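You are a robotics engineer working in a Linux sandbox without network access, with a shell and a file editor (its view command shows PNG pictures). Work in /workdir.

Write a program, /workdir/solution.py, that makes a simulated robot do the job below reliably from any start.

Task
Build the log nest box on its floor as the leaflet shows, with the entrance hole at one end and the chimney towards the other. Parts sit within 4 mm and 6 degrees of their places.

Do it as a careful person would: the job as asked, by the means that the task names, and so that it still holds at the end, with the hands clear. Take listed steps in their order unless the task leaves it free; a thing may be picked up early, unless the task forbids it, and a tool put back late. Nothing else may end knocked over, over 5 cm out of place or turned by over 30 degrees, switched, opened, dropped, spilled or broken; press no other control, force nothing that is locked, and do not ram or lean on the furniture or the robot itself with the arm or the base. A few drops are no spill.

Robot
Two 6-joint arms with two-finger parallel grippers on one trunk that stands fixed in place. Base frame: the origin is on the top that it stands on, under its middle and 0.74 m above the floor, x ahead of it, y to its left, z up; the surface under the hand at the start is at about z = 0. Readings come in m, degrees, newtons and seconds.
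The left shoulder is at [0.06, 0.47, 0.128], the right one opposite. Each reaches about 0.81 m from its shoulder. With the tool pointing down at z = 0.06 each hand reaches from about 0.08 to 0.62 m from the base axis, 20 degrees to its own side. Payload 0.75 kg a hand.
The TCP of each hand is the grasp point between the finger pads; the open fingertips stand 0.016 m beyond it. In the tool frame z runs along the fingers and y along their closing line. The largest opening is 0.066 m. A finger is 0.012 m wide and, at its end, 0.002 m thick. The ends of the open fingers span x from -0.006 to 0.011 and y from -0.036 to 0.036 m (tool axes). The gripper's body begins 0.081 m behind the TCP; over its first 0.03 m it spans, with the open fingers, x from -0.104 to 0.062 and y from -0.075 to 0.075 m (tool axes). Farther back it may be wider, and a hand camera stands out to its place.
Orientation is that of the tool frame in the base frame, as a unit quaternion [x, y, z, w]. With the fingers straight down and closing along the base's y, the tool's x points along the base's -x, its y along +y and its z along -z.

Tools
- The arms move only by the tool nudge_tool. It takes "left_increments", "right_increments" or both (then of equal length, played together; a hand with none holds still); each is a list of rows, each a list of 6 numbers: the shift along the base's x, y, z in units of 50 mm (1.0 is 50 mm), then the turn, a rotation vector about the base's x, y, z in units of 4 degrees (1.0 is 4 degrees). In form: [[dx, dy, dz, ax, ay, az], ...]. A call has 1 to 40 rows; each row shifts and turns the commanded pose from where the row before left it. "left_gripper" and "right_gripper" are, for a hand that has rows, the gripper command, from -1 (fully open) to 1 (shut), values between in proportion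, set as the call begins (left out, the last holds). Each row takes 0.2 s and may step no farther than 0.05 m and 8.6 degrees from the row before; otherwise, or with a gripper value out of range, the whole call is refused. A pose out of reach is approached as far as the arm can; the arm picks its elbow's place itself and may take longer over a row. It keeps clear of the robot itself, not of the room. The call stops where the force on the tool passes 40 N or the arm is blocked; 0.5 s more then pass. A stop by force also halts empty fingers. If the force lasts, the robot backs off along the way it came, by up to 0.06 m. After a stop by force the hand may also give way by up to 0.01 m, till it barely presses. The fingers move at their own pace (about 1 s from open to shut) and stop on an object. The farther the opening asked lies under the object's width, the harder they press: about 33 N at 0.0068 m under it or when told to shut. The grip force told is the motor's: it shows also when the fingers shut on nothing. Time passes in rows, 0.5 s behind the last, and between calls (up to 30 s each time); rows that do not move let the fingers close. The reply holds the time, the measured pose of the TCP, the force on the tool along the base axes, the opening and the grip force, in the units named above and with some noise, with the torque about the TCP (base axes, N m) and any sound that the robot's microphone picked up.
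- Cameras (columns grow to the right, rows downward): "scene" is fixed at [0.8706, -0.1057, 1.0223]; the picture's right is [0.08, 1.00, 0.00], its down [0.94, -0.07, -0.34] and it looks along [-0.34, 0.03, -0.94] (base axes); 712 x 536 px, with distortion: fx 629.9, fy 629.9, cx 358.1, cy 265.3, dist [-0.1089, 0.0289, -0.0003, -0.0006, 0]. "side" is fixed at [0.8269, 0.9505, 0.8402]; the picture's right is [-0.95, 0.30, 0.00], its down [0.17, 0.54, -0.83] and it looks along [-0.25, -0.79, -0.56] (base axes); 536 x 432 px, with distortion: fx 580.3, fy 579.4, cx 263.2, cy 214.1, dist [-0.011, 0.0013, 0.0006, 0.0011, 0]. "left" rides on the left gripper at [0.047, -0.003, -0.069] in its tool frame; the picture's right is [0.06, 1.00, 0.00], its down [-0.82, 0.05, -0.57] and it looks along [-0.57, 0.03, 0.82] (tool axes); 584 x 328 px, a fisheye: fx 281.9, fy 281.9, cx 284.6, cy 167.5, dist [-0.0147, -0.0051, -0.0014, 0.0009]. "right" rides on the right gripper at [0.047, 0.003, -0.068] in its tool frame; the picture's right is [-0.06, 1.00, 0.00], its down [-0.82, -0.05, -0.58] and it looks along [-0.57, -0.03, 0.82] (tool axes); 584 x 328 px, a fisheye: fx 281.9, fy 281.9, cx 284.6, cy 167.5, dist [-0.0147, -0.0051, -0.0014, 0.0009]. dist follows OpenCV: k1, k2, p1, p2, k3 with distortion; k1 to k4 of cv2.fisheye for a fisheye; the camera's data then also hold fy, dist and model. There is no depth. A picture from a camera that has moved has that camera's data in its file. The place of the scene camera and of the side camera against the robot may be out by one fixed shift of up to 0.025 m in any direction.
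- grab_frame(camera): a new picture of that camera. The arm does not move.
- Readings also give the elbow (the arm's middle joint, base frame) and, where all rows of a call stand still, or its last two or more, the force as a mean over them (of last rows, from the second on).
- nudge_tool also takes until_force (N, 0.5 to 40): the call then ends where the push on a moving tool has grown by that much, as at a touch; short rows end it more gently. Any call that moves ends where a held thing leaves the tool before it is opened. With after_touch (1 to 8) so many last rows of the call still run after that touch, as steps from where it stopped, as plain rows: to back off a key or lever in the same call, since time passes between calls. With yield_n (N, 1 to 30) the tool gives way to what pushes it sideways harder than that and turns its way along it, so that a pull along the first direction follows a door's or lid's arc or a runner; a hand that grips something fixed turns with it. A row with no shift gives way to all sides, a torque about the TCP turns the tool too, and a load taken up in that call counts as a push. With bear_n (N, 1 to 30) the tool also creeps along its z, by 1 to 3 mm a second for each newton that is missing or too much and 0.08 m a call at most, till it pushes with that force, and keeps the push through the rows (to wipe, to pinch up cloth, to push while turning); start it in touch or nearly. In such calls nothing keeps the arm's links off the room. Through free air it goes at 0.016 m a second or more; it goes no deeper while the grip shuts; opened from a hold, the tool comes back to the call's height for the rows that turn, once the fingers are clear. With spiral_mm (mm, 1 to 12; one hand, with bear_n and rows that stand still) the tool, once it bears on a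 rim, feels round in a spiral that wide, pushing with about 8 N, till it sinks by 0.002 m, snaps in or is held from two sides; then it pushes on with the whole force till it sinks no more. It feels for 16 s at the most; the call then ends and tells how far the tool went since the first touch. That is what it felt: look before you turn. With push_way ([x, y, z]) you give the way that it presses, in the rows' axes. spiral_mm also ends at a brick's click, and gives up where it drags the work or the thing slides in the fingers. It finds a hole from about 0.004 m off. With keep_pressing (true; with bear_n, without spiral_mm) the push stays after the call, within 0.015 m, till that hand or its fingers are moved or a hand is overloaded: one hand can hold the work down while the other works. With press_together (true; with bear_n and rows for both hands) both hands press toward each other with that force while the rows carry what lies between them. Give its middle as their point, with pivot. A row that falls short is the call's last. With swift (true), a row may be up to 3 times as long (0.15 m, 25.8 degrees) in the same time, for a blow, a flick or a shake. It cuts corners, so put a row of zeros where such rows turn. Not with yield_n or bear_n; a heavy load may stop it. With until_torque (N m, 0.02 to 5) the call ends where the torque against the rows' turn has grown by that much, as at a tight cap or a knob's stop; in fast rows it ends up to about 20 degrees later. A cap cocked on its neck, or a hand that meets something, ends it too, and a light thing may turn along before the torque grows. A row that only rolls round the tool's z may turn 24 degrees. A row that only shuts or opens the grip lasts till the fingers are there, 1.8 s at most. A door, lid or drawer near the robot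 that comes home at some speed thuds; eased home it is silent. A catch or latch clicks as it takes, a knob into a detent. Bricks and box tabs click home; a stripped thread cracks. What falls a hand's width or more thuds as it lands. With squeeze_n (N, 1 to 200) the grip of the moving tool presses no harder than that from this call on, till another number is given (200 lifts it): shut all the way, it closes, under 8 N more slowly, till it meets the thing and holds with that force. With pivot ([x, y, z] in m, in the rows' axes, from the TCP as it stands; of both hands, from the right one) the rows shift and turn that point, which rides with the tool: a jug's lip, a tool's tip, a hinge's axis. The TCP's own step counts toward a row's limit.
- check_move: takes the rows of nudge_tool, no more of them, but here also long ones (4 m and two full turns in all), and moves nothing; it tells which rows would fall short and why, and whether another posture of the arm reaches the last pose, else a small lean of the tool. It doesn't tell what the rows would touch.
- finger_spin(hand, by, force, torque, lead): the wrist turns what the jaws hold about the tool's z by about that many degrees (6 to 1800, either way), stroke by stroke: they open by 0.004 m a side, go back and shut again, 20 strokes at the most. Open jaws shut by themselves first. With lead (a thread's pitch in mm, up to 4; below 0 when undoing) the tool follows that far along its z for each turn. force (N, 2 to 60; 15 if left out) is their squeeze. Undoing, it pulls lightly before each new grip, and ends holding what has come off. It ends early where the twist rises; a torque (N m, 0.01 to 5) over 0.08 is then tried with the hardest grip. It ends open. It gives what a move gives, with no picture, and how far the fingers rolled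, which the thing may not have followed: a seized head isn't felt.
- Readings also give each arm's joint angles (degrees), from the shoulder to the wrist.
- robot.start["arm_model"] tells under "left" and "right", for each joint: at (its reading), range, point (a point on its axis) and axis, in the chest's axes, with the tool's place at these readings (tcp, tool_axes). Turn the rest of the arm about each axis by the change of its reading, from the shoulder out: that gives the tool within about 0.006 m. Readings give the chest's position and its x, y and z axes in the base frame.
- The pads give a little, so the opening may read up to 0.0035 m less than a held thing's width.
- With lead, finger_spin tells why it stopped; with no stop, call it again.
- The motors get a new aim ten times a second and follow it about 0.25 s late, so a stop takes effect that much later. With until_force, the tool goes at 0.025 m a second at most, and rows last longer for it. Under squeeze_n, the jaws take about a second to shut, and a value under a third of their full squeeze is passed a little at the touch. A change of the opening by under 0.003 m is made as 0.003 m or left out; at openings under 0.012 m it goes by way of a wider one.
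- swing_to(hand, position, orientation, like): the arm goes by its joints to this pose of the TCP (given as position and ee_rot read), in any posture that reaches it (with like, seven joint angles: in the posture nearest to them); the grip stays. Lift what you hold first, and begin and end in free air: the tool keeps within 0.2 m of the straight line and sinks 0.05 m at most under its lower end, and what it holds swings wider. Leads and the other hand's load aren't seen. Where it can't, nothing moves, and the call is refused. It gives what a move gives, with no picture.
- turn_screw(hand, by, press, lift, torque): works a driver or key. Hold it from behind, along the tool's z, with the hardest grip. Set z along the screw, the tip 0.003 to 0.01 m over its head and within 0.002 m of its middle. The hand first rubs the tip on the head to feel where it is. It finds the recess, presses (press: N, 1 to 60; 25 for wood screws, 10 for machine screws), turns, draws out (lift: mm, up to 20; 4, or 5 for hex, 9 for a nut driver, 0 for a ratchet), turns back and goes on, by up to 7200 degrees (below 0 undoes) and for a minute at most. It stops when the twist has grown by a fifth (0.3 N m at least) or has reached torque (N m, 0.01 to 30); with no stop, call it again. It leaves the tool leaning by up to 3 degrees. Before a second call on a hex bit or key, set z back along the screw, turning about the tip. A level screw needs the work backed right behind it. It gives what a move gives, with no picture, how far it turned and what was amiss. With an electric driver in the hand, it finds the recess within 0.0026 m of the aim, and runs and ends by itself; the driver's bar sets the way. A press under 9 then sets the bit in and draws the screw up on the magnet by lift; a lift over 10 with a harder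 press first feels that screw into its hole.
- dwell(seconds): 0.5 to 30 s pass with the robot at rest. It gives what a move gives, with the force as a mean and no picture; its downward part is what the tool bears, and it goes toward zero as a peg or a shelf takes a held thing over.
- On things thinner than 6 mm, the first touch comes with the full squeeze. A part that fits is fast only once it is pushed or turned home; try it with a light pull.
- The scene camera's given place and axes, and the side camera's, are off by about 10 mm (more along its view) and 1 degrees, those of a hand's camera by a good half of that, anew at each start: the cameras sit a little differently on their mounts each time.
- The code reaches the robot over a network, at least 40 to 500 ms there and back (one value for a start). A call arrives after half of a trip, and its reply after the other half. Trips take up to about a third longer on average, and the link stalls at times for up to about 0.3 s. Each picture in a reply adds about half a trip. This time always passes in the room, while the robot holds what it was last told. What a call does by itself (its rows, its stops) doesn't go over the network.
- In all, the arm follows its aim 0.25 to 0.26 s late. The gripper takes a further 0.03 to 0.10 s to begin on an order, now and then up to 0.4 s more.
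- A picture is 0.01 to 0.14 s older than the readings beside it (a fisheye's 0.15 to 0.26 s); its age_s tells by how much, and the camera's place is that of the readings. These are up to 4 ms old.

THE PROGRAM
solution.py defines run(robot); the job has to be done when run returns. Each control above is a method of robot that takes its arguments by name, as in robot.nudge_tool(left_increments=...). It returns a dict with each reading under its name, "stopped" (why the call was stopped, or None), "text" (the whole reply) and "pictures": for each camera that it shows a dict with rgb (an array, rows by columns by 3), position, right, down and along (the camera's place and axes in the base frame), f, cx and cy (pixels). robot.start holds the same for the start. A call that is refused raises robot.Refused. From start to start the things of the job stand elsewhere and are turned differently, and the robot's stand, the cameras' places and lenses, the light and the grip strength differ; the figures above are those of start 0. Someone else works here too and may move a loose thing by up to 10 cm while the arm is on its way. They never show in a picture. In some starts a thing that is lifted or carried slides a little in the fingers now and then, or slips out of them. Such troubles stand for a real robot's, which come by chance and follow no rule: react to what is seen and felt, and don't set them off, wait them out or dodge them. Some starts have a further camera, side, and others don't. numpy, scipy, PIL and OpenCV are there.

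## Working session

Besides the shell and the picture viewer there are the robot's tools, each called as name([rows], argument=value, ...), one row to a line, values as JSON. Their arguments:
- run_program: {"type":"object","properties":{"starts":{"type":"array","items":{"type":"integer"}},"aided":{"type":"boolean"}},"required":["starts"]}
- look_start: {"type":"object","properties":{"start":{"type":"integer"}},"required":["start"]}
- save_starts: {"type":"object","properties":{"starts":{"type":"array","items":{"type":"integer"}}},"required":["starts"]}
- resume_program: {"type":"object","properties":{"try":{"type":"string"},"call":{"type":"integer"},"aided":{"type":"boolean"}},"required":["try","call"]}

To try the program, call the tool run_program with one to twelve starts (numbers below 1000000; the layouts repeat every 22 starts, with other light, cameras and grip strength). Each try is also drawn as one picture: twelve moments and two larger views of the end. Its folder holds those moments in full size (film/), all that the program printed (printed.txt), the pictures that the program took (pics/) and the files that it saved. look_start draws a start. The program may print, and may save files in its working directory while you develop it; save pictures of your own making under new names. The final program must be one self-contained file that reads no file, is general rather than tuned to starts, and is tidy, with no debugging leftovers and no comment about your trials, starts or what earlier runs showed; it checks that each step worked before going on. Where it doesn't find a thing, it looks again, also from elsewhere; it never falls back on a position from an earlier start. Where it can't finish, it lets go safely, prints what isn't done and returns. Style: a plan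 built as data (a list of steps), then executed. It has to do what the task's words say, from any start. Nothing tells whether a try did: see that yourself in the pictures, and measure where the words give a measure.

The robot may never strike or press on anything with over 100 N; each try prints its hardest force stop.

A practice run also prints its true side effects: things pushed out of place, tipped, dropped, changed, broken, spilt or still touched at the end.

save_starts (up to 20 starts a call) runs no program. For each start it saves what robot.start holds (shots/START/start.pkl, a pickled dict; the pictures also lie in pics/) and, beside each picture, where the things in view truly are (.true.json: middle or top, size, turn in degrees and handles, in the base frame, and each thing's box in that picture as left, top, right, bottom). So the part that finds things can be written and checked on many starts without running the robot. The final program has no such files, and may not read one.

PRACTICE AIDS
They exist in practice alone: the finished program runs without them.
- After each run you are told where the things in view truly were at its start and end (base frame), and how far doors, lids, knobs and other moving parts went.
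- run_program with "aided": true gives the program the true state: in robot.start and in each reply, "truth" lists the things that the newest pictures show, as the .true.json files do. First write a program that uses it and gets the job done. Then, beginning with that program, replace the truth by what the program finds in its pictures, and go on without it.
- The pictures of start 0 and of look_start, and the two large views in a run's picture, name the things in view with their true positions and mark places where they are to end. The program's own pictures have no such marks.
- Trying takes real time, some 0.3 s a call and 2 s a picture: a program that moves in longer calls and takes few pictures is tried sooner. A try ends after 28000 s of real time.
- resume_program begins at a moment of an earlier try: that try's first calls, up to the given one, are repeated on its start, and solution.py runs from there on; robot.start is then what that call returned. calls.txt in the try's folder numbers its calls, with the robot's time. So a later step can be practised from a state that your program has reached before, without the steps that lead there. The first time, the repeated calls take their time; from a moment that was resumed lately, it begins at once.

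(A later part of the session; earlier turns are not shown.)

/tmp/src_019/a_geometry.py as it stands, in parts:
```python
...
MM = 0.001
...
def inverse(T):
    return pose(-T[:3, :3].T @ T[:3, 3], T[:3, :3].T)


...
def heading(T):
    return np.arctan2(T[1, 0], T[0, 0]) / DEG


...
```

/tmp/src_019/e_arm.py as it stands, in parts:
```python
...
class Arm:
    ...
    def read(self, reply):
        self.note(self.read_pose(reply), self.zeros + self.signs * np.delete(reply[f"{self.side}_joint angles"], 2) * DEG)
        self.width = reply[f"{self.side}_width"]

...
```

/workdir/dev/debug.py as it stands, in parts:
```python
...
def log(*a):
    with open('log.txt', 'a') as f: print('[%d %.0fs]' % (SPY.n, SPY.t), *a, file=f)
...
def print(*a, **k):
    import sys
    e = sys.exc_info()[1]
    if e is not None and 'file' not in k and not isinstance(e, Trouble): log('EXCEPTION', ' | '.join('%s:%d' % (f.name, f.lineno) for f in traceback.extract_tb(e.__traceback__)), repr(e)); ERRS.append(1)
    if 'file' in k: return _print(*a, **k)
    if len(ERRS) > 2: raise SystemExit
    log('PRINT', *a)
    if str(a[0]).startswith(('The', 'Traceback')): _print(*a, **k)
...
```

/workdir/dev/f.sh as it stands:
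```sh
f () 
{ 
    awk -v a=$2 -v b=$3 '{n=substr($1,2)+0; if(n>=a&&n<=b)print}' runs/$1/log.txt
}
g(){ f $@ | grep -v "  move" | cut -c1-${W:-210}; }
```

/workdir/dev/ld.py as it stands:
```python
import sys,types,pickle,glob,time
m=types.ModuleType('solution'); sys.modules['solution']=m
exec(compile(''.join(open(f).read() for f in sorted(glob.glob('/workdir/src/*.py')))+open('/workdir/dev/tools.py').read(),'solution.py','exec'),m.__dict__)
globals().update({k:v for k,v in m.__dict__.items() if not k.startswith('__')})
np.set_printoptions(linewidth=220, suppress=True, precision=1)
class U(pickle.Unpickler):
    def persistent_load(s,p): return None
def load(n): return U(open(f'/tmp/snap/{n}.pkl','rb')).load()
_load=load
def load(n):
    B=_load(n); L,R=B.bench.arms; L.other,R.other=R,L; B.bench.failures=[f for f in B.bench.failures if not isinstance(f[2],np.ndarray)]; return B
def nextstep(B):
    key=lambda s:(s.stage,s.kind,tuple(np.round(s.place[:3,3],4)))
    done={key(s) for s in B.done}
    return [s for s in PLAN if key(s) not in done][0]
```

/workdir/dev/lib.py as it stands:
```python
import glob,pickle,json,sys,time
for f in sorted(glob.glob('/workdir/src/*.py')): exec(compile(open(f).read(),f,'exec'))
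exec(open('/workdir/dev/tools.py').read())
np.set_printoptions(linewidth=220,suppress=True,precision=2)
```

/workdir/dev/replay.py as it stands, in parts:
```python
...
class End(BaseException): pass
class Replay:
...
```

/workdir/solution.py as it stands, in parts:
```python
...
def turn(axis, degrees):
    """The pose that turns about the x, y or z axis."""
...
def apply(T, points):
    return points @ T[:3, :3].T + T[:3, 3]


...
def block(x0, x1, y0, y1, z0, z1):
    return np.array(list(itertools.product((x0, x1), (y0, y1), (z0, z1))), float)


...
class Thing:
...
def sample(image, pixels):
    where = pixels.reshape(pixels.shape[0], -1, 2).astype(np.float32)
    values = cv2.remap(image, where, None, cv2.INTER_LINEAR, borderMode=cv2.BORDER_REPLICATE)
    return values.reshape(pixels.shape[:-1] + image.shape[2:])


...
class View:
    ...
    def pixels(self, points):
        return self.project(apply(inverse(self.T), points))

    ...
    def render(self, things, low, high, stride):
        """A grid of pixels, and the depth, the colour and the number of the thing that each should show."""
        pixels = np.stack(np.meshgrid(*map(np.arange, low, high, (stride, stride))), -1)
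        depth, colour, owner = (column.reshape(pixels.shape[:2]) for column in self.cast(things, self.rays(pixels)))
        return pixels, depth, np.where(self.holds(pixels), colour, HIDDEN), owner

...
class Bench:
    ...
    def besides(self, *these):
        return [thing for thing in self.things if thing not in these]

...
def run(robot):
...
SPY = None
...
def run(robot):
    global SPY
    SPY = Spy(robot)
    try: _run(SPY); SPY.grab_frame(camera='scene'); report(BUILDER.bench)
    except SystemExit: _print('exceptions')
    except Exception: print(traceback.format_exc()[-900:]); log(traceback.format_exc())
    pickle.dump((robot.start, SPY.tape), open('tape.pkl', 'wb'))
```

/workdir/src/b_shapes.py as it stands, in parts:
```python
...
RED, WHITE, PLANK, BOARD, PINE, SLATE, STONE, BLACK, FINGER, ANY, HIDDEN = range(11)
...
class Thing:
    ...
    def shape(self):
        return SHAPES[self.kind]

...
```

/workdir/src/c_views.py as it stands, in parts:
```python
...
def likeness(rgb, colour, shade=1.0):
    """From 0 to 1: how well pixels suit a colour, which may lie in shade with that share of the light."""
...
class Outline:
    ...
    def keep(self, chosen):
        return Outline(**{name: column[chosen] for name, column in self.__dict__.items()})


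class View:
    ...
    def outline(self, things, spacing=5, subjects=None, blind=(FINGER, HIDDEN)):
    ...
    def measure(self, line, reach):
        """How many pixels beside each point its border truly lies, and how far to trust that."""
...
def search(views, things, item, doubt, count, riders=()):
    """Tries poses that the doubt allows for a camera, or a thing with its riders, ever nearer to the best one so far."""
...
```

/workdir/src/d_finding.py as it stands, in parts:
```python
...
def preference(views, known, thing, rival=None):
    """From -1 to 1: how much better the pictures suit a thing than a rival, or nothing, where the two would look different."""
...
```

View /workdir/v/a.png

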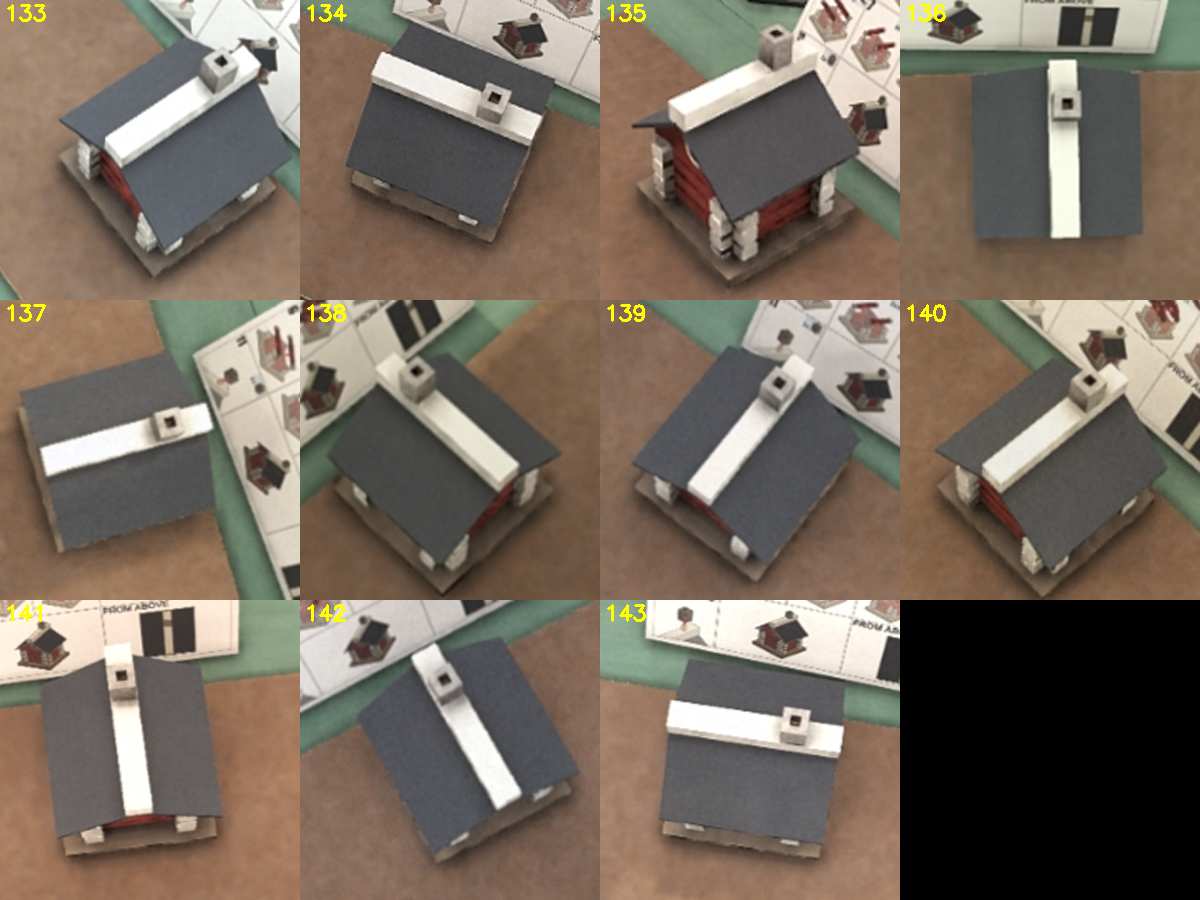

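```bash
cd /workdir; . dev/f.sh; echo 137; W=200 f 021_start137 598 653 | grep -av "  move" | head -50; echo 136;  W=200 f 021_start136 150 200 | grep -av "  move" | head -40
```

```text
137
[600 1024s] look  +S r 328/336 d[-0.1 -0.   0.2 -0.   0.  -0.1] load 346/355 g[ 0.4  0.   0.3 -0.   0.3  0. ] l 264/328 d[-0.2 -0.2  0.2  0.   0.   0. ] floor 18/22 POOR leaflet 14/48 w0.34 2.2s
[600 1024s] misfit roof [-1.9  0.4  0.9] dz -0.6
[604 1028s] look  +S r 330/337 d[-0.2 -0.1  0.1 -0.   0.1 -0. ] load 349/358 g[ 0.4 -0.2  0.2  0.1  0.3  0.1] l 266/330 d[-0.1 -0.1  0.2  0.   0.   0. ] floor 17/23 POOR leaflet 13/48 w0.31 2.4s
[604 1028s] > let_go right
[605 1033s]   opening r 38.0 -> 38.6
[609 1035s] look  +S r 393/400 d[ 0.1 -0.  -1.2 -0.1  0.2 -0.1] l 292/351 d[-0.4 -0.1  0.4  0.   0.   0. ] floor 18/23 POOR leaflet 13/49 w0.24 2.0s
[609 1035s] === END True cpu 27
[610 1035s] glance scene
[610 1035s] === STEP 11 chimney [ 40.2   0.  216.6]
[610 1035s] > take left chimney  
[612 1041s] look  l 299/341 d[-0.2 -0.8 -1.9 -0.1  0.2 -0.1] floor 4/10 0.3s
[614 1044s] look  l 273/325 d[-0.4  0.3  1.   0.2 -0.1  0. ] floor 7/11 0.2s
[614 1044s] TROUBLE the left arm cannot reach that far
[614 1044s] PRINT Stage 11: the left arm cannot reach that far.
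[614 1044s] > recover
[616 1049s] > park left 
[617 1054s] > park right 
[619 1061s] glance scene
[619 1061s] === STEP 11 chimney [ 40.2   0.  216.6]
[619 1061s] > take left chimney  
[621 1068s] look  l 102/106 d[ 0.   0.5 -1.1 -0.   0.1 -0.1] floor 0/0 0.1s
[623 1069s] look  l 169/169 d[-0.1 -0.   1.  -0.2  0.1  0. ] floor 0/0 0.1s
[625 1073s]   opening l 0.0 -> 25.1
[627 1075s] look  l 141/180 d[-0.1 -0.1 -0.1 -0.   0.  -0. ] load 76/114 g[-1.   0.  -1.3 -0.2 -4.5 -0. ] floor 0/0 0.1s
[627 1075s] > set_in left chimney 
[627 1075s] > watch left  
[633 1092s] look  +S l 313/355 d[-0.6 -0.5  1.1  0.1  0.  -0.1] load 124/141 g[ 0.4 -0.1  1.5  0.3  4.5  0.1] r 285/360 d[-1.  -0.3 -0.5  0.1  0.1  0.2] floor 11/12 POOR leaflet 25/85 w0.24 2.1s
[637 1097s] look  +S l 361/401 d[-0.9  0.2 -0.1  0.2 -0.  -0.1] load 127/150 g[-0.1 -0.   0.2  0.1 -0.3  0. ] r 282/351 d[-0.3  0.   0.4 -0.   0.1  0.1] floor 10/13 MOVED leaflet [16.7 -9.8  0.  -0.  -0.   2.4] 2.2s
[638 1102s] LOWER chimney [-2.1  0.1  9.9 -2.1  1.5 10.8] -> [ 0.5  0.4 -3.5  0.5  0.9 -2.5]
[641 1102s] look  +S l 375/419 d[-0.1 -0.   0.2  0.  -0.1 -0. ] load 119/146 g[ 0.1 -0.  -0.2  0.  -0.   0. ] r 274/335 d[-0.2  0.  -0.  -0.  -0.  -0. ] floor 10/13 2.6s
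[641 1102s] misfit chimney [ 0.2  0.9 -3. ] dz -0.2
[642 1107s] LOWER chimney [ 0.  -0.2  7.5 -0.   0.2  8.5] -> [ 0.5 -0.7  1.8  0.5 -0.8  2.1]
[645 1107s] look  +S l 345/393 d[-0.3 -0.1 -0.   0.  -0.  -0. ] load 110/134 g[-0.2  0.1  0.4 -0.2 -0.6 -0.1] r 288/334 d[ 0.1  0.   0.2 -0.  -0.  -0. ] floor 10/13 2.4s
[645 1107s] misfit chimney [0.2 0.1 1.2] dz 0.0
[645 1107s] > centre left chimney 
[645 1107s] misfit chimney [ 0.9 -0.6  1.2] dz 0.0
[645 1107s] > let_go left
[646 1112s]   opening l 35.5 -> 35.1
[650 1114s] look  +S l 305/348 d[-0.   0.  -0.1 -0.  -0.  -0.1] r 306/346 d[-0.  -0.   0.1 -0.  -0.  -0. ] floor 10/13 2.0s
[650 1114s] === END True cpu 17
[651 1114s] glance scene
[651 1114s] > park left
[652 1124s] > park right
[653 1128s] misfit entrance gable [2.  1.1 0. ] dz -0.0
[653 1128s] misfit ridge pole [-0.3  1.9  0. ] dz -0.0
[653 1128s] PRINT The nest box is built. No part is seen more than 2.3 mm beside its place.
136
[150 288s] look  +S l 291/352 d[ 0.1  0.2  0.3 -0.1  0.  -0. ] load 71/115 g[-1.9 -1.3  2.5 -1.8 -5.  -0.3] floor 46/48 0.7s
[150 288s] > set_in left log 
[150 288s] > watch left  
[156 307s] evidence roof {'gable': 2.67, 'roof': 2.02} 
[156 307s] look  +S l 294/379 d[ 0.4 -1.2  0.1  0.2 -0.1  0.1] load 89/186 g[-1.4 -2.1  0.6  1.2 -1.2 -1.6] r 394/525 d[ 0.1 -0.1  0.  -0.  -0.2  0.3] floor 71/88 1.6s
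[160 311s] evidence roof {'gable': 2.67, 'roof': 2.19} 
[160 311s] look  +S l 243/310 d[-0.1 -0.5  0.4  0.1 -0.  -0. ] load 105/207 g[ 1.2  0.1 -2.2 -0.4  0.5  0. ] r 368/502 d[ 0.1 -0.1  0.  -0.   0.1  0. ] floor 67/88 1.6s
[161 316s] LOWER log [ 0.5  0.5 14.8  0.5 -0.2 13.4] -> [-0.5  1.   8.6 -0.5  1.5  6.7]
[164 316s] evidence roof {'gable': 2.67, 'roof': 2.35} 
[164 316s] look  +S l 256/300 d[ 0.1 -0.1 -0.2  0.  -0.1  0. ] load 127/218 g[0. 0. 0. 0. 0. 0.] r 321/478 d[ 0.  -0.1  0.1 -0.   0.  -0. ] floor 63/87 POOR log 127/218 w0.15 1.3s
[164 316s] TROUBLE the log is no longer held as it was
[164 316s] PRINT Stage 3: the log is no longer held as it was.
[164 316s] > recover
[165 320s] > park right 
[168 326s] look  +S l 453/507 d[-0.5  0.  -0.1  0.  -0.  -0. ] load 120/143 g[ 3.9  0.9 -1.9 -1.6  1.6  0.3] floor 57/58 0.8s
[169 326s] glance scene
[169 326s] === STEP 3 log [  0. -56.  42.]
[169 326s] > set_in left log 
[169 326s] > watch left  
[174 336s] evidence roof {'gable': 2.67, 'roof': 2.16} 
[174 336s] look  +S l 312/365 d[-0.1  0.4  0.  -0.1  0.  -0. ] load 129/195 g[-5.4 -0.5  5.3 11.4 -2.4  7.8] r 461/597 d[-0.1 -0.6  0.1 -0.1 -0.2  0. ] floor 113/129 1.2s
[178 340s] evidence roof {'gable': 2.67, 'roof': 2.02} 
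[178 340s] look  +S l 323/390 d[ 0.1 -0.1 -0.1 -0.  -0.1  0.1] load 126/163 g[ 0.2  1.  -0.3  1.4 -0.1  1.3] r 476/549 d[-0.3  0.2  0.1  0.   0.  -0. ] floor 124/150 1.6s
[179 346s] LOWER log [-1.3  1.5 14.1 -1.4  0.7 13.2] -> [-1.4  0.   3.8 -1.4  0.5  4.2]
[182 346s] evidence roof {'gable': 2.67, 'roof': 2.03} 
[182 346s] look  +S l 271/330 d[-0.  -0.   0.3  0.   0.   0. ] load 106/132 g[ 0.2 -0.   0.2  1.2 -0.4  0.9] r 446/483 d[-0.  0. -0. -0. -0. -0.] floor 94/100 1.5s
[182 346s] misfit log [-1.5  0.4  4.1] dz -1.1
[182 346s] misfit log [-1.5  0.4  4.1] dz -1.1
[185 352s] RUB log 3 True sank 3.8
[188 352s] evidence roof {'gable': 2.67, 'roof': 1.98} 
[188 352s] look  +S l 229/280 d[-0.  -0.2 -0.1  0.  -0.  -0. ] load 80/124 g[ 0.1 -0.6 -1.2 -0.7  2.  -0.6] r 429/480 d[ 0.1  0.1  0.   0.  -0.   0. ] floor 92/95 1.1s
[188 352s] misfit log [ 0.  -0.9  1.2] dz 1.3
[188 352s] > centre left log 
[188 352s] misfit log [-0.1 -0.2  1.2] dz 1.3
[188 352s] > let_go left
[189 355s]   opening l 32.0 -> 32.0
[193 357s] evidence roof {'gable': 2.67, 'roof': 1.73} 
[193 357s] look  +S l 525/590 d[ 0.1 -0.1 -0.  -0.   0.  -0. ] r 464/504 d[-0.   0.1 -0.   0.  -0.  -0. ] floor 117/122 1.4s
[193 357s] === END True cpu 10
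[194 357s] glance scene
```

```bash
cd /workdir; cat > /tmp/q.py <<'EOF'
import glob,re
for d in sorted(glob.glob('runs/019_*')+glob.glob('runs/020_*')+glob.glob('runs/021_*')):
    L=open(d+'/log.txt',errors='ignore').read().split('\n'); e=[];flips=[];at10=None;g=0;gflips=[];at8=None
    for l in L:
        m=re.search(r"\[(\d+) .*evidence (.*?) \{'gable': ([\d.]+), 'roof': ([\d.]+)",l)
        if m:
            g=float(m.group(3))
            if m.group(2)=='roof':
                e.append(float(m.group(4)))
                if 'FLIP' in l: flips.append(int(m.group(1)))
            elif 'FLIP' in l: gflips.append(int(m.group(1)))
        if 'STEP 10' in l and at10 is None: at10=(len(e),e[-1] if e else None)
        if 'STEP 8' in l and at8 is None: at8=g
    dn=sum(b<a for a,b in zip(e,e[1:]))
    print(d[5:],'roof n',len(e),'down',dn,'at step10',at10,'last',e[-1],'flips',flips,'| gable',at8,gflips)
EOF
python3 /tmp/q.py
```

```text
019_start100 roof n 12 down 0 at step10 (12, 2.53) last 2.53 flips [] | gable 2.61 [13]
019_start101 roof n 15 down 1 at step10 (15, 2.51) last 2.51 flips [] | gable 2.68 []
019_start102 roof n 19 down 2 at step10 (19, 2.5) last 2.5 flips [] | gable 2.67 []
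019_start103 roof n 12 down 0 at step10 (12, 2.56) last 2.56 flips [] | gable 2.64 []
019_start104 roof n 14 down 0 at step10 (14, 2.62) last 2.62 flips [] | gable 2.94 [13, 34, 44]
019_start105 roof n 13 down 0 at step10 (13, 2.52) last 2.52 flips [] | gable 2.98 []
019_start106 roof n 13 down 1 at step10 (13, 2.57) last 2.57 flips [] | gable 2.58 [13]
019_start107 roof n 20 down 6 at step10 (20, 2.51) last 2.51 flips [13] | gable 2.7 [13]
019_start108 roof n 11 down 1 at step10 (11, 2.57) last 2.57 flips [] | gable 2.72 [13]
019_start109 roof n 12 down 0 at step10 (12, 2.51) last 2.51 flips [] | gable 2.6 [13]
019_start110 roof n 18 down 1 at step10 (18, 2.55) last 2.55 flips [] | gable 2.54 [13]
020_start111 roof n 13 down 0 at step10 (13, 2.68) last 2.68 flips [] | gable 2.69 []
020_start112 roof n 17 down 0 at step10 (17, 2.53) last 2.53 flips [] | gable 2.92 []
020_start113 roof n 23 down 2 at step10 (23, 2.59) last 2.59 flips [] | gable 2.92 [13]
020_start114 roof n 9 down 0 at step10 (9, 2.66) last 2.66 flips [] | gable 2.61 [13]
020_start115 roof n 10 down 0 at step10 (10, 2.52) last 2.52 flips [] | gable 2.76 [13]
020_start116 roof n 11 down 0 at step10 (11, 2.61) last 2.61 flips [13] | gable 2.54 [13]
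020_start117 roof n 13 down 0 at step10 None last 2.5 flips [] | gable None [13]
020_start118 roof n 10 down 0 at step10 (10, 2.53) last 2.53 flips [] | gable 2.51 [14]
020_start119 roof n 12 down 0 at step10 (12, 2.57) last 2.57 flips [] | gable 2.89 [14]
020_start120 roof n 13 down 0 at step10 (13, 2.6) last 2.6 flips [] | gable 2.58 []
020_start121 roof n 24 down 2 at step10 (24, 2.53) last 2.53 flips [] | gable 2.55 [13]
021_start133 roof n 18 down 2 at step10 (18, 2.5) last 2.5 flips [13] | gable 2.64 [13]
021_start134 roof n 23 down 4 at step10 (23, 2.6) last 2.6 flips [] | gable 2.57 []
021_start135 roof n 15 down 0 at step10 (15, 2.58) last 2.58 flips [] | gable 2.95 [13]
021_start136 roof n 29 down 7 at step10 (29, 2.74) last 2.74 flips [] | gable 2.67 []
021_start137 roof n 15 down 0 at step10 (15, 2.53) last 2.53 flips [] | gable 2.63 [13]
021_start138 roof n 14 down 0 at step10 (14, 2.54) last 2.54 flips [] | gable 2.55 [13]
021_start139 roof n 18 down 3 at step10 (18, 2.6) last 2.6 flips [] | gable 2.68 [13]
021_start140 roof n 18 down 2 at step10 (18, 2.66) last 2.66 flips [] | gable 2.53 [14]
021_start141 roof n 23 down 5 at step10 (23, 2.82) last 2.82 flips [13] | gable 3.09 [13]
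021_start142 roof n 29 down 4 at step10 (26, 2.16) last 2.63 flips [13, 99] | gable 2.91 [13]
021_start143 roof n 24 down 4 at step10 (24, 2.61) last 2.61 flips [] | gable 2.65 [13]
```

```bash
cd /workdir; for s in 142 136 141; do echo $s $(grep -a "evidence roof" runs/021_start$s/log.txt | sed -E "s/\[([0-9]+) .*'roof': ([0-9.]+)\} ?(FLIP)?/\1:\2\3/" | tr '\n' ' '); done; cat dev/ov.py; cat dev/replay.py
```

```text
142 13:0.25FLIP 13:0.25 13:0.15 13:0.08 99:0.01FLIP 104:0.11 108:0.21 116:0.35 121:0.36 357:0.24 524:0.47 528:0.69 532:0.9 539:1.06 544:1.27 564:1.4 568:1.47 589:1.65 598:1.73 605:1.82 625:1.99 632:2.02 636:2.1 640:2.11 645:2.14 666:2.16 669:2.26 671:2.41 732:2.63
136 14:0.2 14:0.47 14:0.87 14:1.28 59:1.27 61:1.27 71:1.38 75:1.5 79:1.74 87:1.88 92:1.88 156:2.02 160:2.19 164:2.35 174:2.16 178:2.02 182:2.03 188:1.98 193:1.73 224:1.73 233:1.72 238:1.84 242:2.09 251:1.9 322:2.05 326:2.19 330:2.34 335:2.49 412:2.74
141 13:0.24FLIP 13:0.53 13:0.97 13:1.33 63:1.3 72:1.39 76:1.46 80:1.57 85:1.52 152:1.66 156:1.8 160:1.97 165:2.11 195:2.11 201:2.06 206:2.11 210:2.05 219:2.02 296:2.12 300:2.25 304:2.38 309:2.49 346:2.82
import sys,glob,cv2,numpy as np
d=sys.argv[1]; ims=[]; z=[a for a in sys.argv[2:] if a.startswith('z')]
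for n in [a for a in sys.argv[2:] if not a.startswith('z')]:
    f=sorted(glob.glob(f'{d}/ov/{int(n):04d}_*'))[-1]; im=cv2.imread(f)
    for k in range(0,im.shape[1],584):
        t=im[:,k:k+584].copy()
        if z: t=cv2.resize(t,None,fx=1.5,fy=1.5,interpolation=cv2.INTER_CUBIC)
        cv2.putText(t,n,(5,20),0,.7,(0,255,255),2); ims.append(t)
nc=2 if z else 3
while len(ims)%nc: ims.append(ims[0]*0)
cv2.imwrite('v/a.png',np.vstack([np.hstack(ims[i:i+nc]) for i in range(0,len(ims),nc)]))
exec(open('/workdir/dev/lib.py').read())
class End(BaseException): pass
class Replay:
    class Refused(Exception): pass
    def __init__(s,d,stop=1e9):
        s.d=d; s.start,s.tape=pickle.load(open(d+'/tape.pkl','rb')); s.n=0; s.stop=stop; s.files=sorted((f for f in glob.glob(d+'/pics/*.png') if '/000_' not in f),key=lambda f:int(f.split('/')[-1].split('_')[0])); s.k=0
    def __getattr__(s,name):
        def call(**k):
            if s.n>=min(len(s.tape),s.stop): raise End()
            n,k0,r=s.tape[s.n]; s.n+=1
            if n!=name or k.get('camera')!=k0.get('camera'): raise End(f'diverged at {s.n}: {n} {name}')
            r=dict(r)
            if r.get('pictures'): r['pictures']={c:{**p,'rgb':cv2.imread(s.files[s.k])[...,::-1]} for c,p in r['pictures'].items()}; s.k+=1
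            return r
        return call
```

```bash
cd /workdir; python3 - <<'EOF'
import glob,cv2,numpy as np
ims=[]
for d,ns in (('021_start142',[13]),('021_start136',[174,178,193])):
    for n in ns:
        for f in sorted(glob.glob(f'runs/{d}/ov/{n:04d}_*'))[:5]:
            im=cv2.imread(f)
            for k in range(0,im.shape[1],584):
                t=im[:,k:k+584].copy(); cv2.putText(t,f'{d[-3:]} {n}',(5,20),0,.7,(0,255,255),2); ims.append(t)
while len(ims)%3: ims.append(ims[0]*0)
cv2.imwrite('v/a.png',np.vstack([np.hstack(ims[i:i+3]) for i in range(0,len(ims),3)]))
print(len(ims))
EOF
```

```text
12
```

View /workdir/v/a.png

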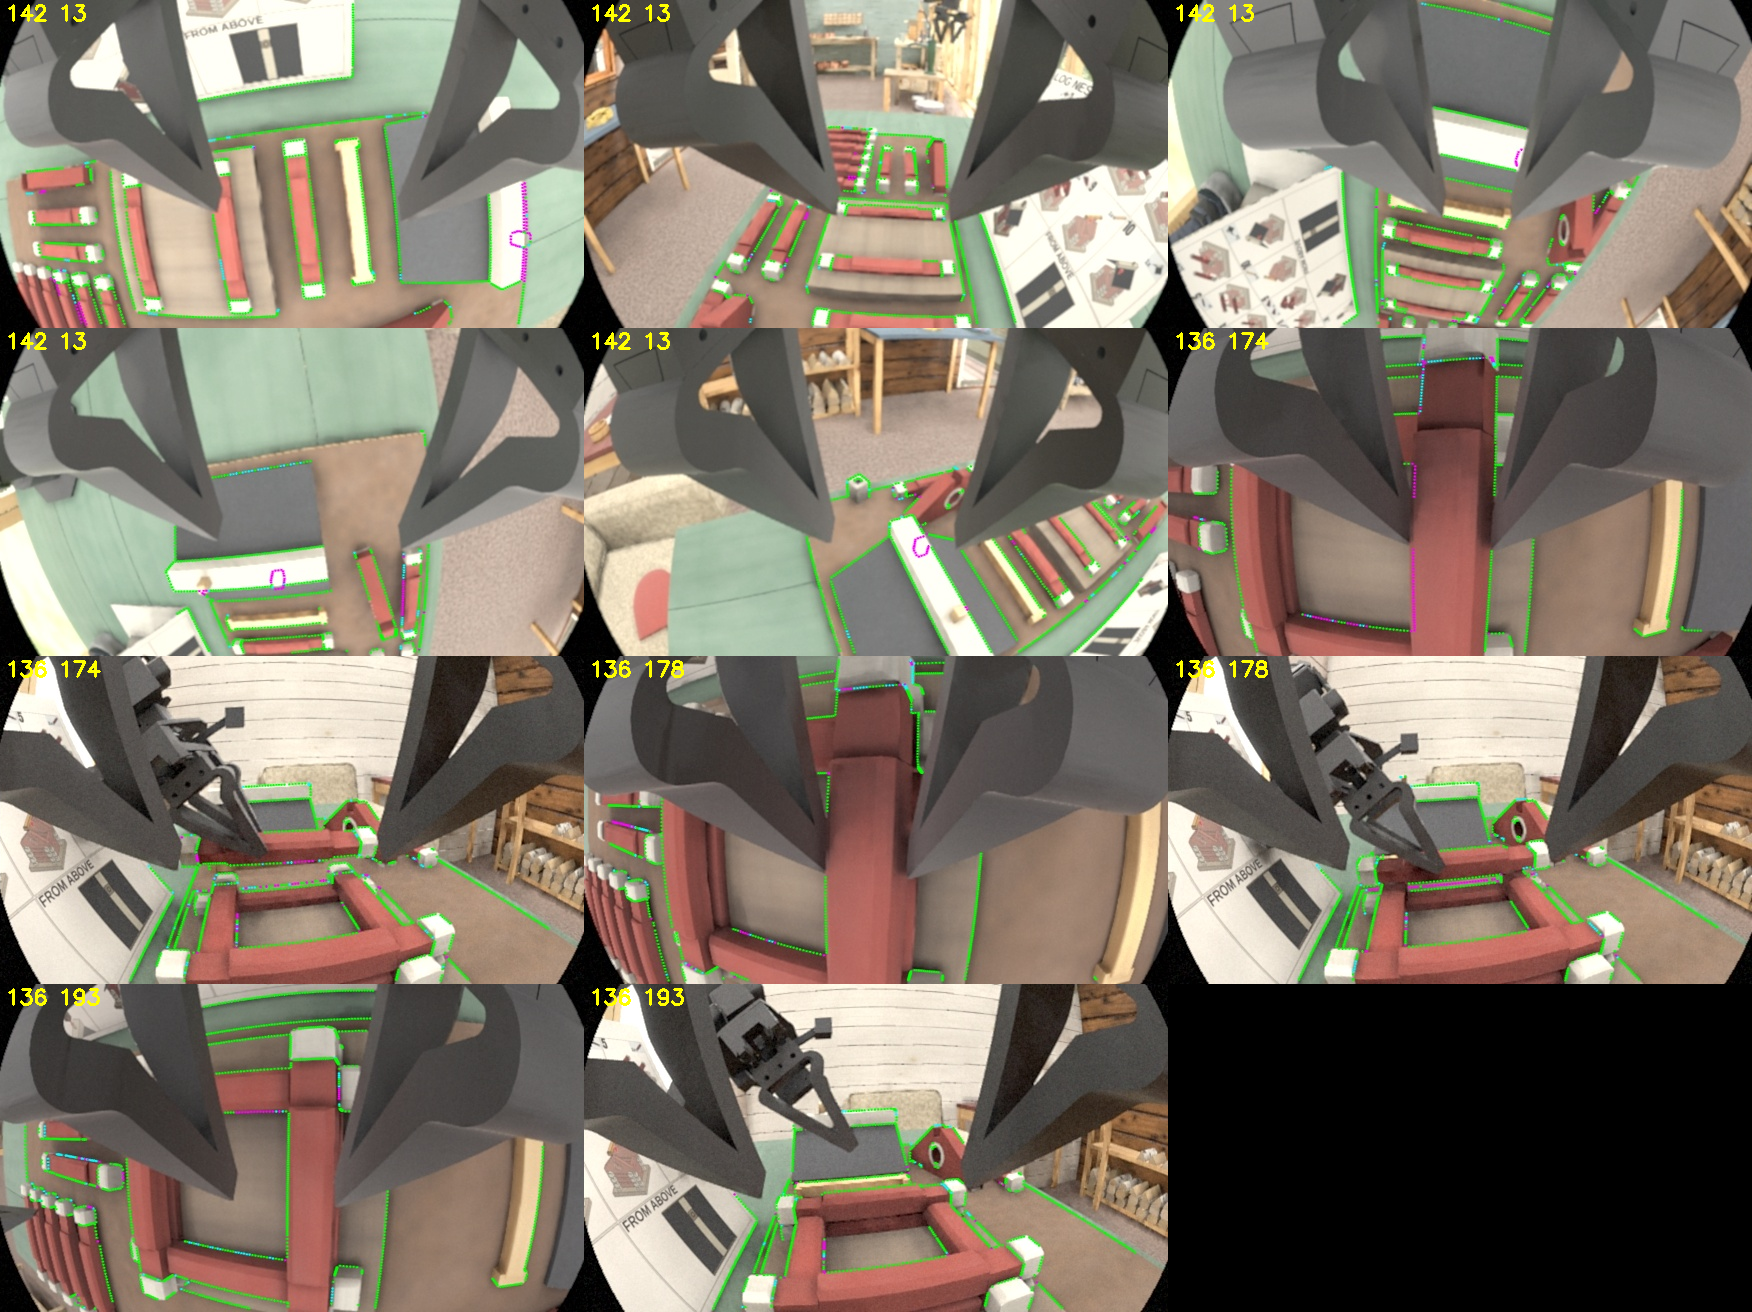

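```bash
cd /workdir; cat > dev/peg.py <<'EOF'
# replay a run and record, for each look that shows the roof before it is taken, the pixels at both possible pegs
exec(open('/workdir/dev/replay.py').read())
import os, shutil, types
d=os.path.abspath(sys.argv[1]); name=os.path.basename(d); limit=int(sys.argv[2]) if len(sys.argv)>2 else 10**9
w='/tmp/rp_'+name; shutil.rmtree(w,ignore_errors=True); os.makedirs(w); os.makedirs('/tmp/peg',exist_ok=True); os.chdir(w)
m=types.ModuleType('solution'); sys.modules['solution']=m
exec(compile(open(d+'/solution.py').read(),'solution.py','exec'),m.__dict__)
m.overlay=lambda *a,**k:np.zeros((4,4,3),np.uint8)
rec=[]; tell=m.Bench.tell_apart
def tell_apart(self,thing,views):
    tell(self,thing,views)
    if thing.kind=='roof':
        for v in views:
            e={}
            for k,T in enumerate((thing.T,thing.T@m.turn('z',180))):
                box=v.pixels(m.apply(T,m.block(33,47,-7,7,91,114)*m.MM)); low,high=np.maximum(box.min(0),0),np.minimum(box.max(0),v.size)
                if (high-low>2).all():
                    a=m.Thing('roof',T); b=m.Thing('roof',T@m.turn('z',180)); known=self.besides(thing)
                    px,dep,own,_=v.render(known+[a],low,high,1); _,_,other,oo=v.render(known+[b],low,high,1)
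                    e[k]=(m.sample(v.image,px),own,other,dep)
            rec.append((m.SPY.n,thing.T.copy(),thing in self.built,e))
    if m.SPY.n>limit: raise End()
m.Bench.tell_apart=tell_apart
try: m.run(Replay(d))
except End as e: print('end',e)
pickle.dump(rec,open(f'/tmp/peg/{name}.pkl','wb')); print(name,len(rec))
EOF
export OMP_NUM_THREADS=1; time (ls -d runs/021_start{142,136} | xargs -P2 -n1 python3 dev/peg.py)
```

```text
The nest box is built. No part is seen more than 2.4 mm beside its place.
021_start142 148
The nest box is built. No part is seen more than 2.0 mm beside its place.
021_start136 149
real	4m23.825s
user	8m21.114s
sys	0m3.691s
```

```bash
cd /workdir; cat > /tmp/q.py <<'EOF'
exec(open('/workdir/dev/ld.py').read())
for name in sys.argv[1:]:
    R=pickle.load(open(f'/tmp/peg/{name}.pkl','rb')); print(name)
    ims=[]
    for n,T,built,e in R:
        if not e: continue
        s=''
        for k,(rgb,own,other,dep) in e.items():
            m=(own==PINE)&(other==WHITE)
            if m.sum()>8:
                c=np.median(rgb[m],0); s+=' | %d n%4d rgb %s P%.2f W%.2f'%(k,m.sum(),c,likeness(rgb[m],PINE,.3).mean(),likeness(rgb[m],WHITE,.3).mean())
        if s: print(n,'%.0f'%heading(T),s)
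EOF
python3 /tmp/q.py 021_start142 021_start136 | cut -c1-150 | awk 'NR<45 || NR%3==0' | head -90
```

```text
021_start142
13 -1  | 0 n 180 rgb [334.  304.  245.8] P0.83 W0.17
13 -1  | 0 n  74 rgb [275.8 281.4 244.7] P0.43 W0.47
13 -1  | 0 n 186 rgb [323.5 304.  245.8] P0.75 W0.21 | 1 n 187 rgb [204.6 172.9 126.7] P0.78 W0.07
13 -1  | 0 n 232 rgb [322.7 304.  245.8] P0.75 W0.20 | 1 n 253 rgb [244.  216.5 165.2] P0.73 W0.06
357 179  | 1 n  21 rgb [285.  267.4 231.6] P0.55 W0.44
524 179  | 0 n  17 rgb [165.2 143.7 117.2] P0.65 W0.16
528 179  | 0 n  16 rgb [151.3 131.2 106.3] P0.62 W0.18
532 179  | 0 n  16 rgb [145.7 127.3 104. ] P0.55 W0.19
539 179  | 0 n  17 rgb [151.  133.4 111.1] P0.55 W0.21
544 179  | 0 n  17 rgb [168.1 148.2 122.9] P0.59 W0.23
564 179  | 0 n  31 rgb [113.8  91.8  67.2] P0.57 W0.07 | 1 n  36 rgb [278.3 260.1 223.1] P0.60 W0.38
568 179  | 0 n  30 rgb [109.4  89.1  65.7] P0.51 W0.07 | 1 n  33 rgb [272.3 255.4 220.7] P0.55 W0.43
589 179  | 0 n  36 rgb [134.2 106.3  75.7] P0.65 W0.06 | 1 n  38 rgb [285.  269.1 236.3] P0.50 W0.50
605 179  | 1 n  50 rgb [283.8 268.3 237.6] P0.47 W0.55
625 179  | 0 n  22 rgb [153.5 117.6  75.9] P0.70 W0.03 | 1 n  54 rgb [254.6 240.1 211.6] P0.47 W0.54
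632 180  | 1 n  54 rgb [279.1 261.8 226.7] P0.55 W0.43
636 180  | 1 n  52 rgb [284.  269.  237.6] P0.46 W0.57
640 180  | 1 n  55 rgb [280.7 263.3 227.5] P0.56 W0.42
645 180  | 1 n  27 rgb [283.9 269.  238. ] P0.45 W0.59
666 179  | 1 n  52 rgb [287.3 269.6 232.9] P0.55 W0.42
669 179  | 0 n 710 rgb [259.1 218.2 158.7] P0.67 W0.05 | 1 n 724 rgb [298.2 295.9 245.8] P0.56 W0.25
671 179  | 0 n 268 rgb [118.5  94.6  68.4] P0.52 W0.05 | 1 n1192 rgb [264.1 255.6 227. ] P0.47 W0.62
732 180  | 0 n 800 rgb [232.5 190.4 135.3] P0.92 W0.04 | 1 n 786 rgb [284.1 269.1 238.1] P0.45 W0.58
746 180  | 1 n 443 rgb [265.7 261.  233.3] P0.46 W0.62
746 180  | 0 n 157 rgb [161.5 126.6  86.9] P0.74 W0.06 | 1 n  93 rgb [284.1 269.1 237.6] P0.46 W0.56
750 180  | 0 n 630 rgb [131.7 105.2  72.8] P0.63 W0.03 | 1 n 499 rgb [290.9 293.1 245.8] P0.51 W0.30
750 180  | 0 n 156 rgb [111.6  87.7  59.6] P0.52 W0.06 | 1 n  95 rgb [266.5 250.4 218.6] P0.48 W0.53
755 180  | 0 n 641 rgb [123.8  98.7  67.4] P0.56 W0.03 | 1 n 503 rgb [273.7 275.1 242.6] P0.48 W0.51
755 180  | 0 n 156 rgb [126.3 100.   69.3] P0.59 W0.06 | 1 n  95 rgb [284.1 269.1 237.3] P0.46 W0.56
759 180  | 0 n 201 rgb [53.1 45.7 35.1] P0.44 W0.12 | 1 n 450 rgb [297.7 299.2 245.7] P0.51 W0.22
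759 180  | 0 n 108 rgb [70.9 59.5 45. ] P0.46 W0.10 | 1 n  94 rgb [284.1 269.  237.7] P0.46 W0.56
763 180  | 1 n 420 rgb [272.  273.5 242.4] P0.49 W0.52
763 180  | 1 n  94 rgb [284.1 269.  236.9] P0.48 W0.54
768 180  | 1 n 249 rgb [273.  270.7 239.2] P0.48 W0.54
768 180  | 1 n  93 rgb [284.1 269.  237.4] P0.47 W0.55
021_start136
14 -179  | 1 n 181 rgb [240.  230.3 210. ] P0.36 W0.78
14 -179  | 0 n 324 rgb [166.1 144.  112.2] P0.68 W0.08
14 -179  | 0 n 228 rgb [185.1 156.3 123.8] P0.71 W0.06 | 1 n 240 rgb [240.1 230.4 209.9] P0.34 W0.80
14 -179  | 0 n 120 rgb [155.7 127.   89.4] P0.70 W0.10 | 1 n  84 rgb [239.5 229.9 209.8] P0.34 W0.81
251 -179  | 0 n  11 rgb [137.  131.3 115. ] P0.42 W0.44 | 1 n  11 rgb [334.9 315.  275.2] P0.51 W0.50
322 -178  | 0 n  13 rgb [155.8 132.2 101.3] P0.66 W0.13 | 1 n  12 rgb [299.6 283.7 252.4] P0.44 W0.59
326 -178  | 0 n  13 rgb [145.7 125.6 101.9] P0.57 W0.15 | 1 n  12 rgb [275.1 261.1 235.6] P0.36 W0.72
330 -178  | 0 n  13 rgb [148.4 126.7 101.5] P0.66 W0.12 | 1 n  12 rgb [290.6 275.1 247. ] P0.41 W0.66
416 -178  | 0 n  16 rgb [214.7 198.9 177.4] P0.44 W0.44
429 -178  | 0 n  18 rgb [127.3 110.3  89.2] P0.49 W0.21 | 1 n  24 rgb [328.9 308.6 270.8] P0.47 W0.56
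582 -179  | 0 n  22 rgb [152.7 123.7  92.2] P0.73 W0.08
595 -179  | 0 n  31 rgb [170.4 144.9 111.5] P0.69 W0.13 | 1 n  34 rgb [294.6 282.3 255. ] P0.43 W0.65
655 -179  | 0 n 705 rgb [175.3 137.9  97.6] P0.64 W0.05 | 1 n 878 rgb [222.4 212.6 191.8] P0.38 W0.73
726 -179  | 1 n 434 rgb [217.2 208.2 189.2] P0.35 W0.77
730 -179  | 0 n 271 rgb [162.5 130.5  90.4] P0.82 W0.04 | 1 n 252 rgb [323.7 307.  271.9] P0.44 W0.61
738 -179  | 1 n 448 rgb [198.6 189.3 174.8] P0.30 W0.85
743 -179  | 1 n 267 rgb [340.6 322.9 285.8] P0.45 W0.59
```

```bash
cd /workdir; df -h /tmp | tail -1; cat > dev/peg.py <<'EOF'
# replay a run and keep the looks that show the roof where it lay at first
exec(open('/workdir/dev/replay.py').read())
import os, shutil, types, copy
d=os.path.abspath(sys.argv[2]); name=os.path.basename(d); limit=int(sys.argv[1])
w='/tmp/rp_'+name; shutil.rmtree(w,ignore_errors=True); os.makedirs(w); os.makedirs('/tmp/peg',exist_ok=True); os.chdir(w)
m=types.ModuleType('solution'); sys.modules['solution']=m
exec(compile(open(d+'/solution.py').read(),'solution.py','exec'),m.__dict__)
m.overlay=lambda *a,**k:np.zeros((4,4,3),np.uint8)
rec=[]; tell=m.Bench.tell_apart
def tell_apart(self,thing,views):
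    tell(self,thing,views)
    if thing in self.built and thing.kind=='roof': raise End()
    if thing.kind=='roof':
        vs=[copy.copy(v) for v in views]
        for v in vs: v.maps={}; v.image=np.float16(v.image)
        rec.append(pickle.dumps((m.SPY.n,vs,self.besides(thing),thing)))
    if m.SPY.n>limit: raise End()
m.Bench.tell_apart=tell_apart
try: m.run(Replay(d,limit))
except End as e: print('end',e)
pickle.dump(rec,open(f'/tmp/peg/{name}.pkl','wb')); print(name,len(rec),flush=True); shutil.rmtree(w,ignore_errors=True)
EOF
export OMP_NUM_THREADS=1; rm -f /tmp/peg/*; (ls -d runs/021_start{142,136,141,134} runs/020_start114 runs/019_start107 | xargs -P2 -n1 python3 dev/peg.py 2000;  ls -d runs/0{19,20,21}_* | grep -v "142\|136\|141\|134\|114\|107" | xargs -P2 -n1 python3 dev/peg.py 14) > /tmp/peg.log 2>&1; grep -c start /tmp/peg.log
```

```text
/dev/vda        252G   15G   67G  19% /
Still running in the background as job /tmp/bash_jobs.1000/5964ea28b36f (pid 15104).
```

```bash
cd /workdir; cat > dev/peg2.py <<'EOF'
exec(open('/workdir/dev/ld.py').read())
import os
def peg_seen(view, known, roof):
    line = view.outline(known + [roof], 2, [roof])
    line = line.keep((line.before == PINE) | (line.after == PINE))
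    line = line.keep(apply(inverse(roof.T), line.point)[:, 2] > 93.2 * MM)
    _, trust = view.measure(line, 2)
    return (2 * (trust > 0) - 1).sum() / (len(trust) + 10), len(trust), (trust > 0).sum()
for f in sorted(glob.glob('/tmp/peg/*.pkl')):
    if sys.argv[1:] and not any(a in f for a in sys.argv[1:]): continue
    out=[];raw=[]
    for r in pickle.load(open(f,'rb')):
        n,views,known,roof=pickle.loads(r)
        for v in views: v.image=np.float32(v.image); v.subjects=None
        T=max((roof.T,roof.T@turn('z',180)),key=lambda T:-T[0,0])
        a,b=Thing('roof',T),Thing('roof',T@turn('z',180))
        sa=[peg_seen(v,known,a) for v in views]; sb=[peg_seen(v,known,b) for v in views]
        e=sum(x[0] for x in sa)-sum(x[0] for x in sb)
        out.append('%d:%+.2f(%+.2f)'%(n,e,preference(views,known,a,b)))
    print(os.path.basename(f)[4:-4],*out,flush=True)
EOF
sleep 420; cat /tmp/peg.log | grep -c start
```

```text
4
```

```bash
cd /workdir; sleep 560; cat /tmp/peg.log | grep -c start
```

```text
33
```

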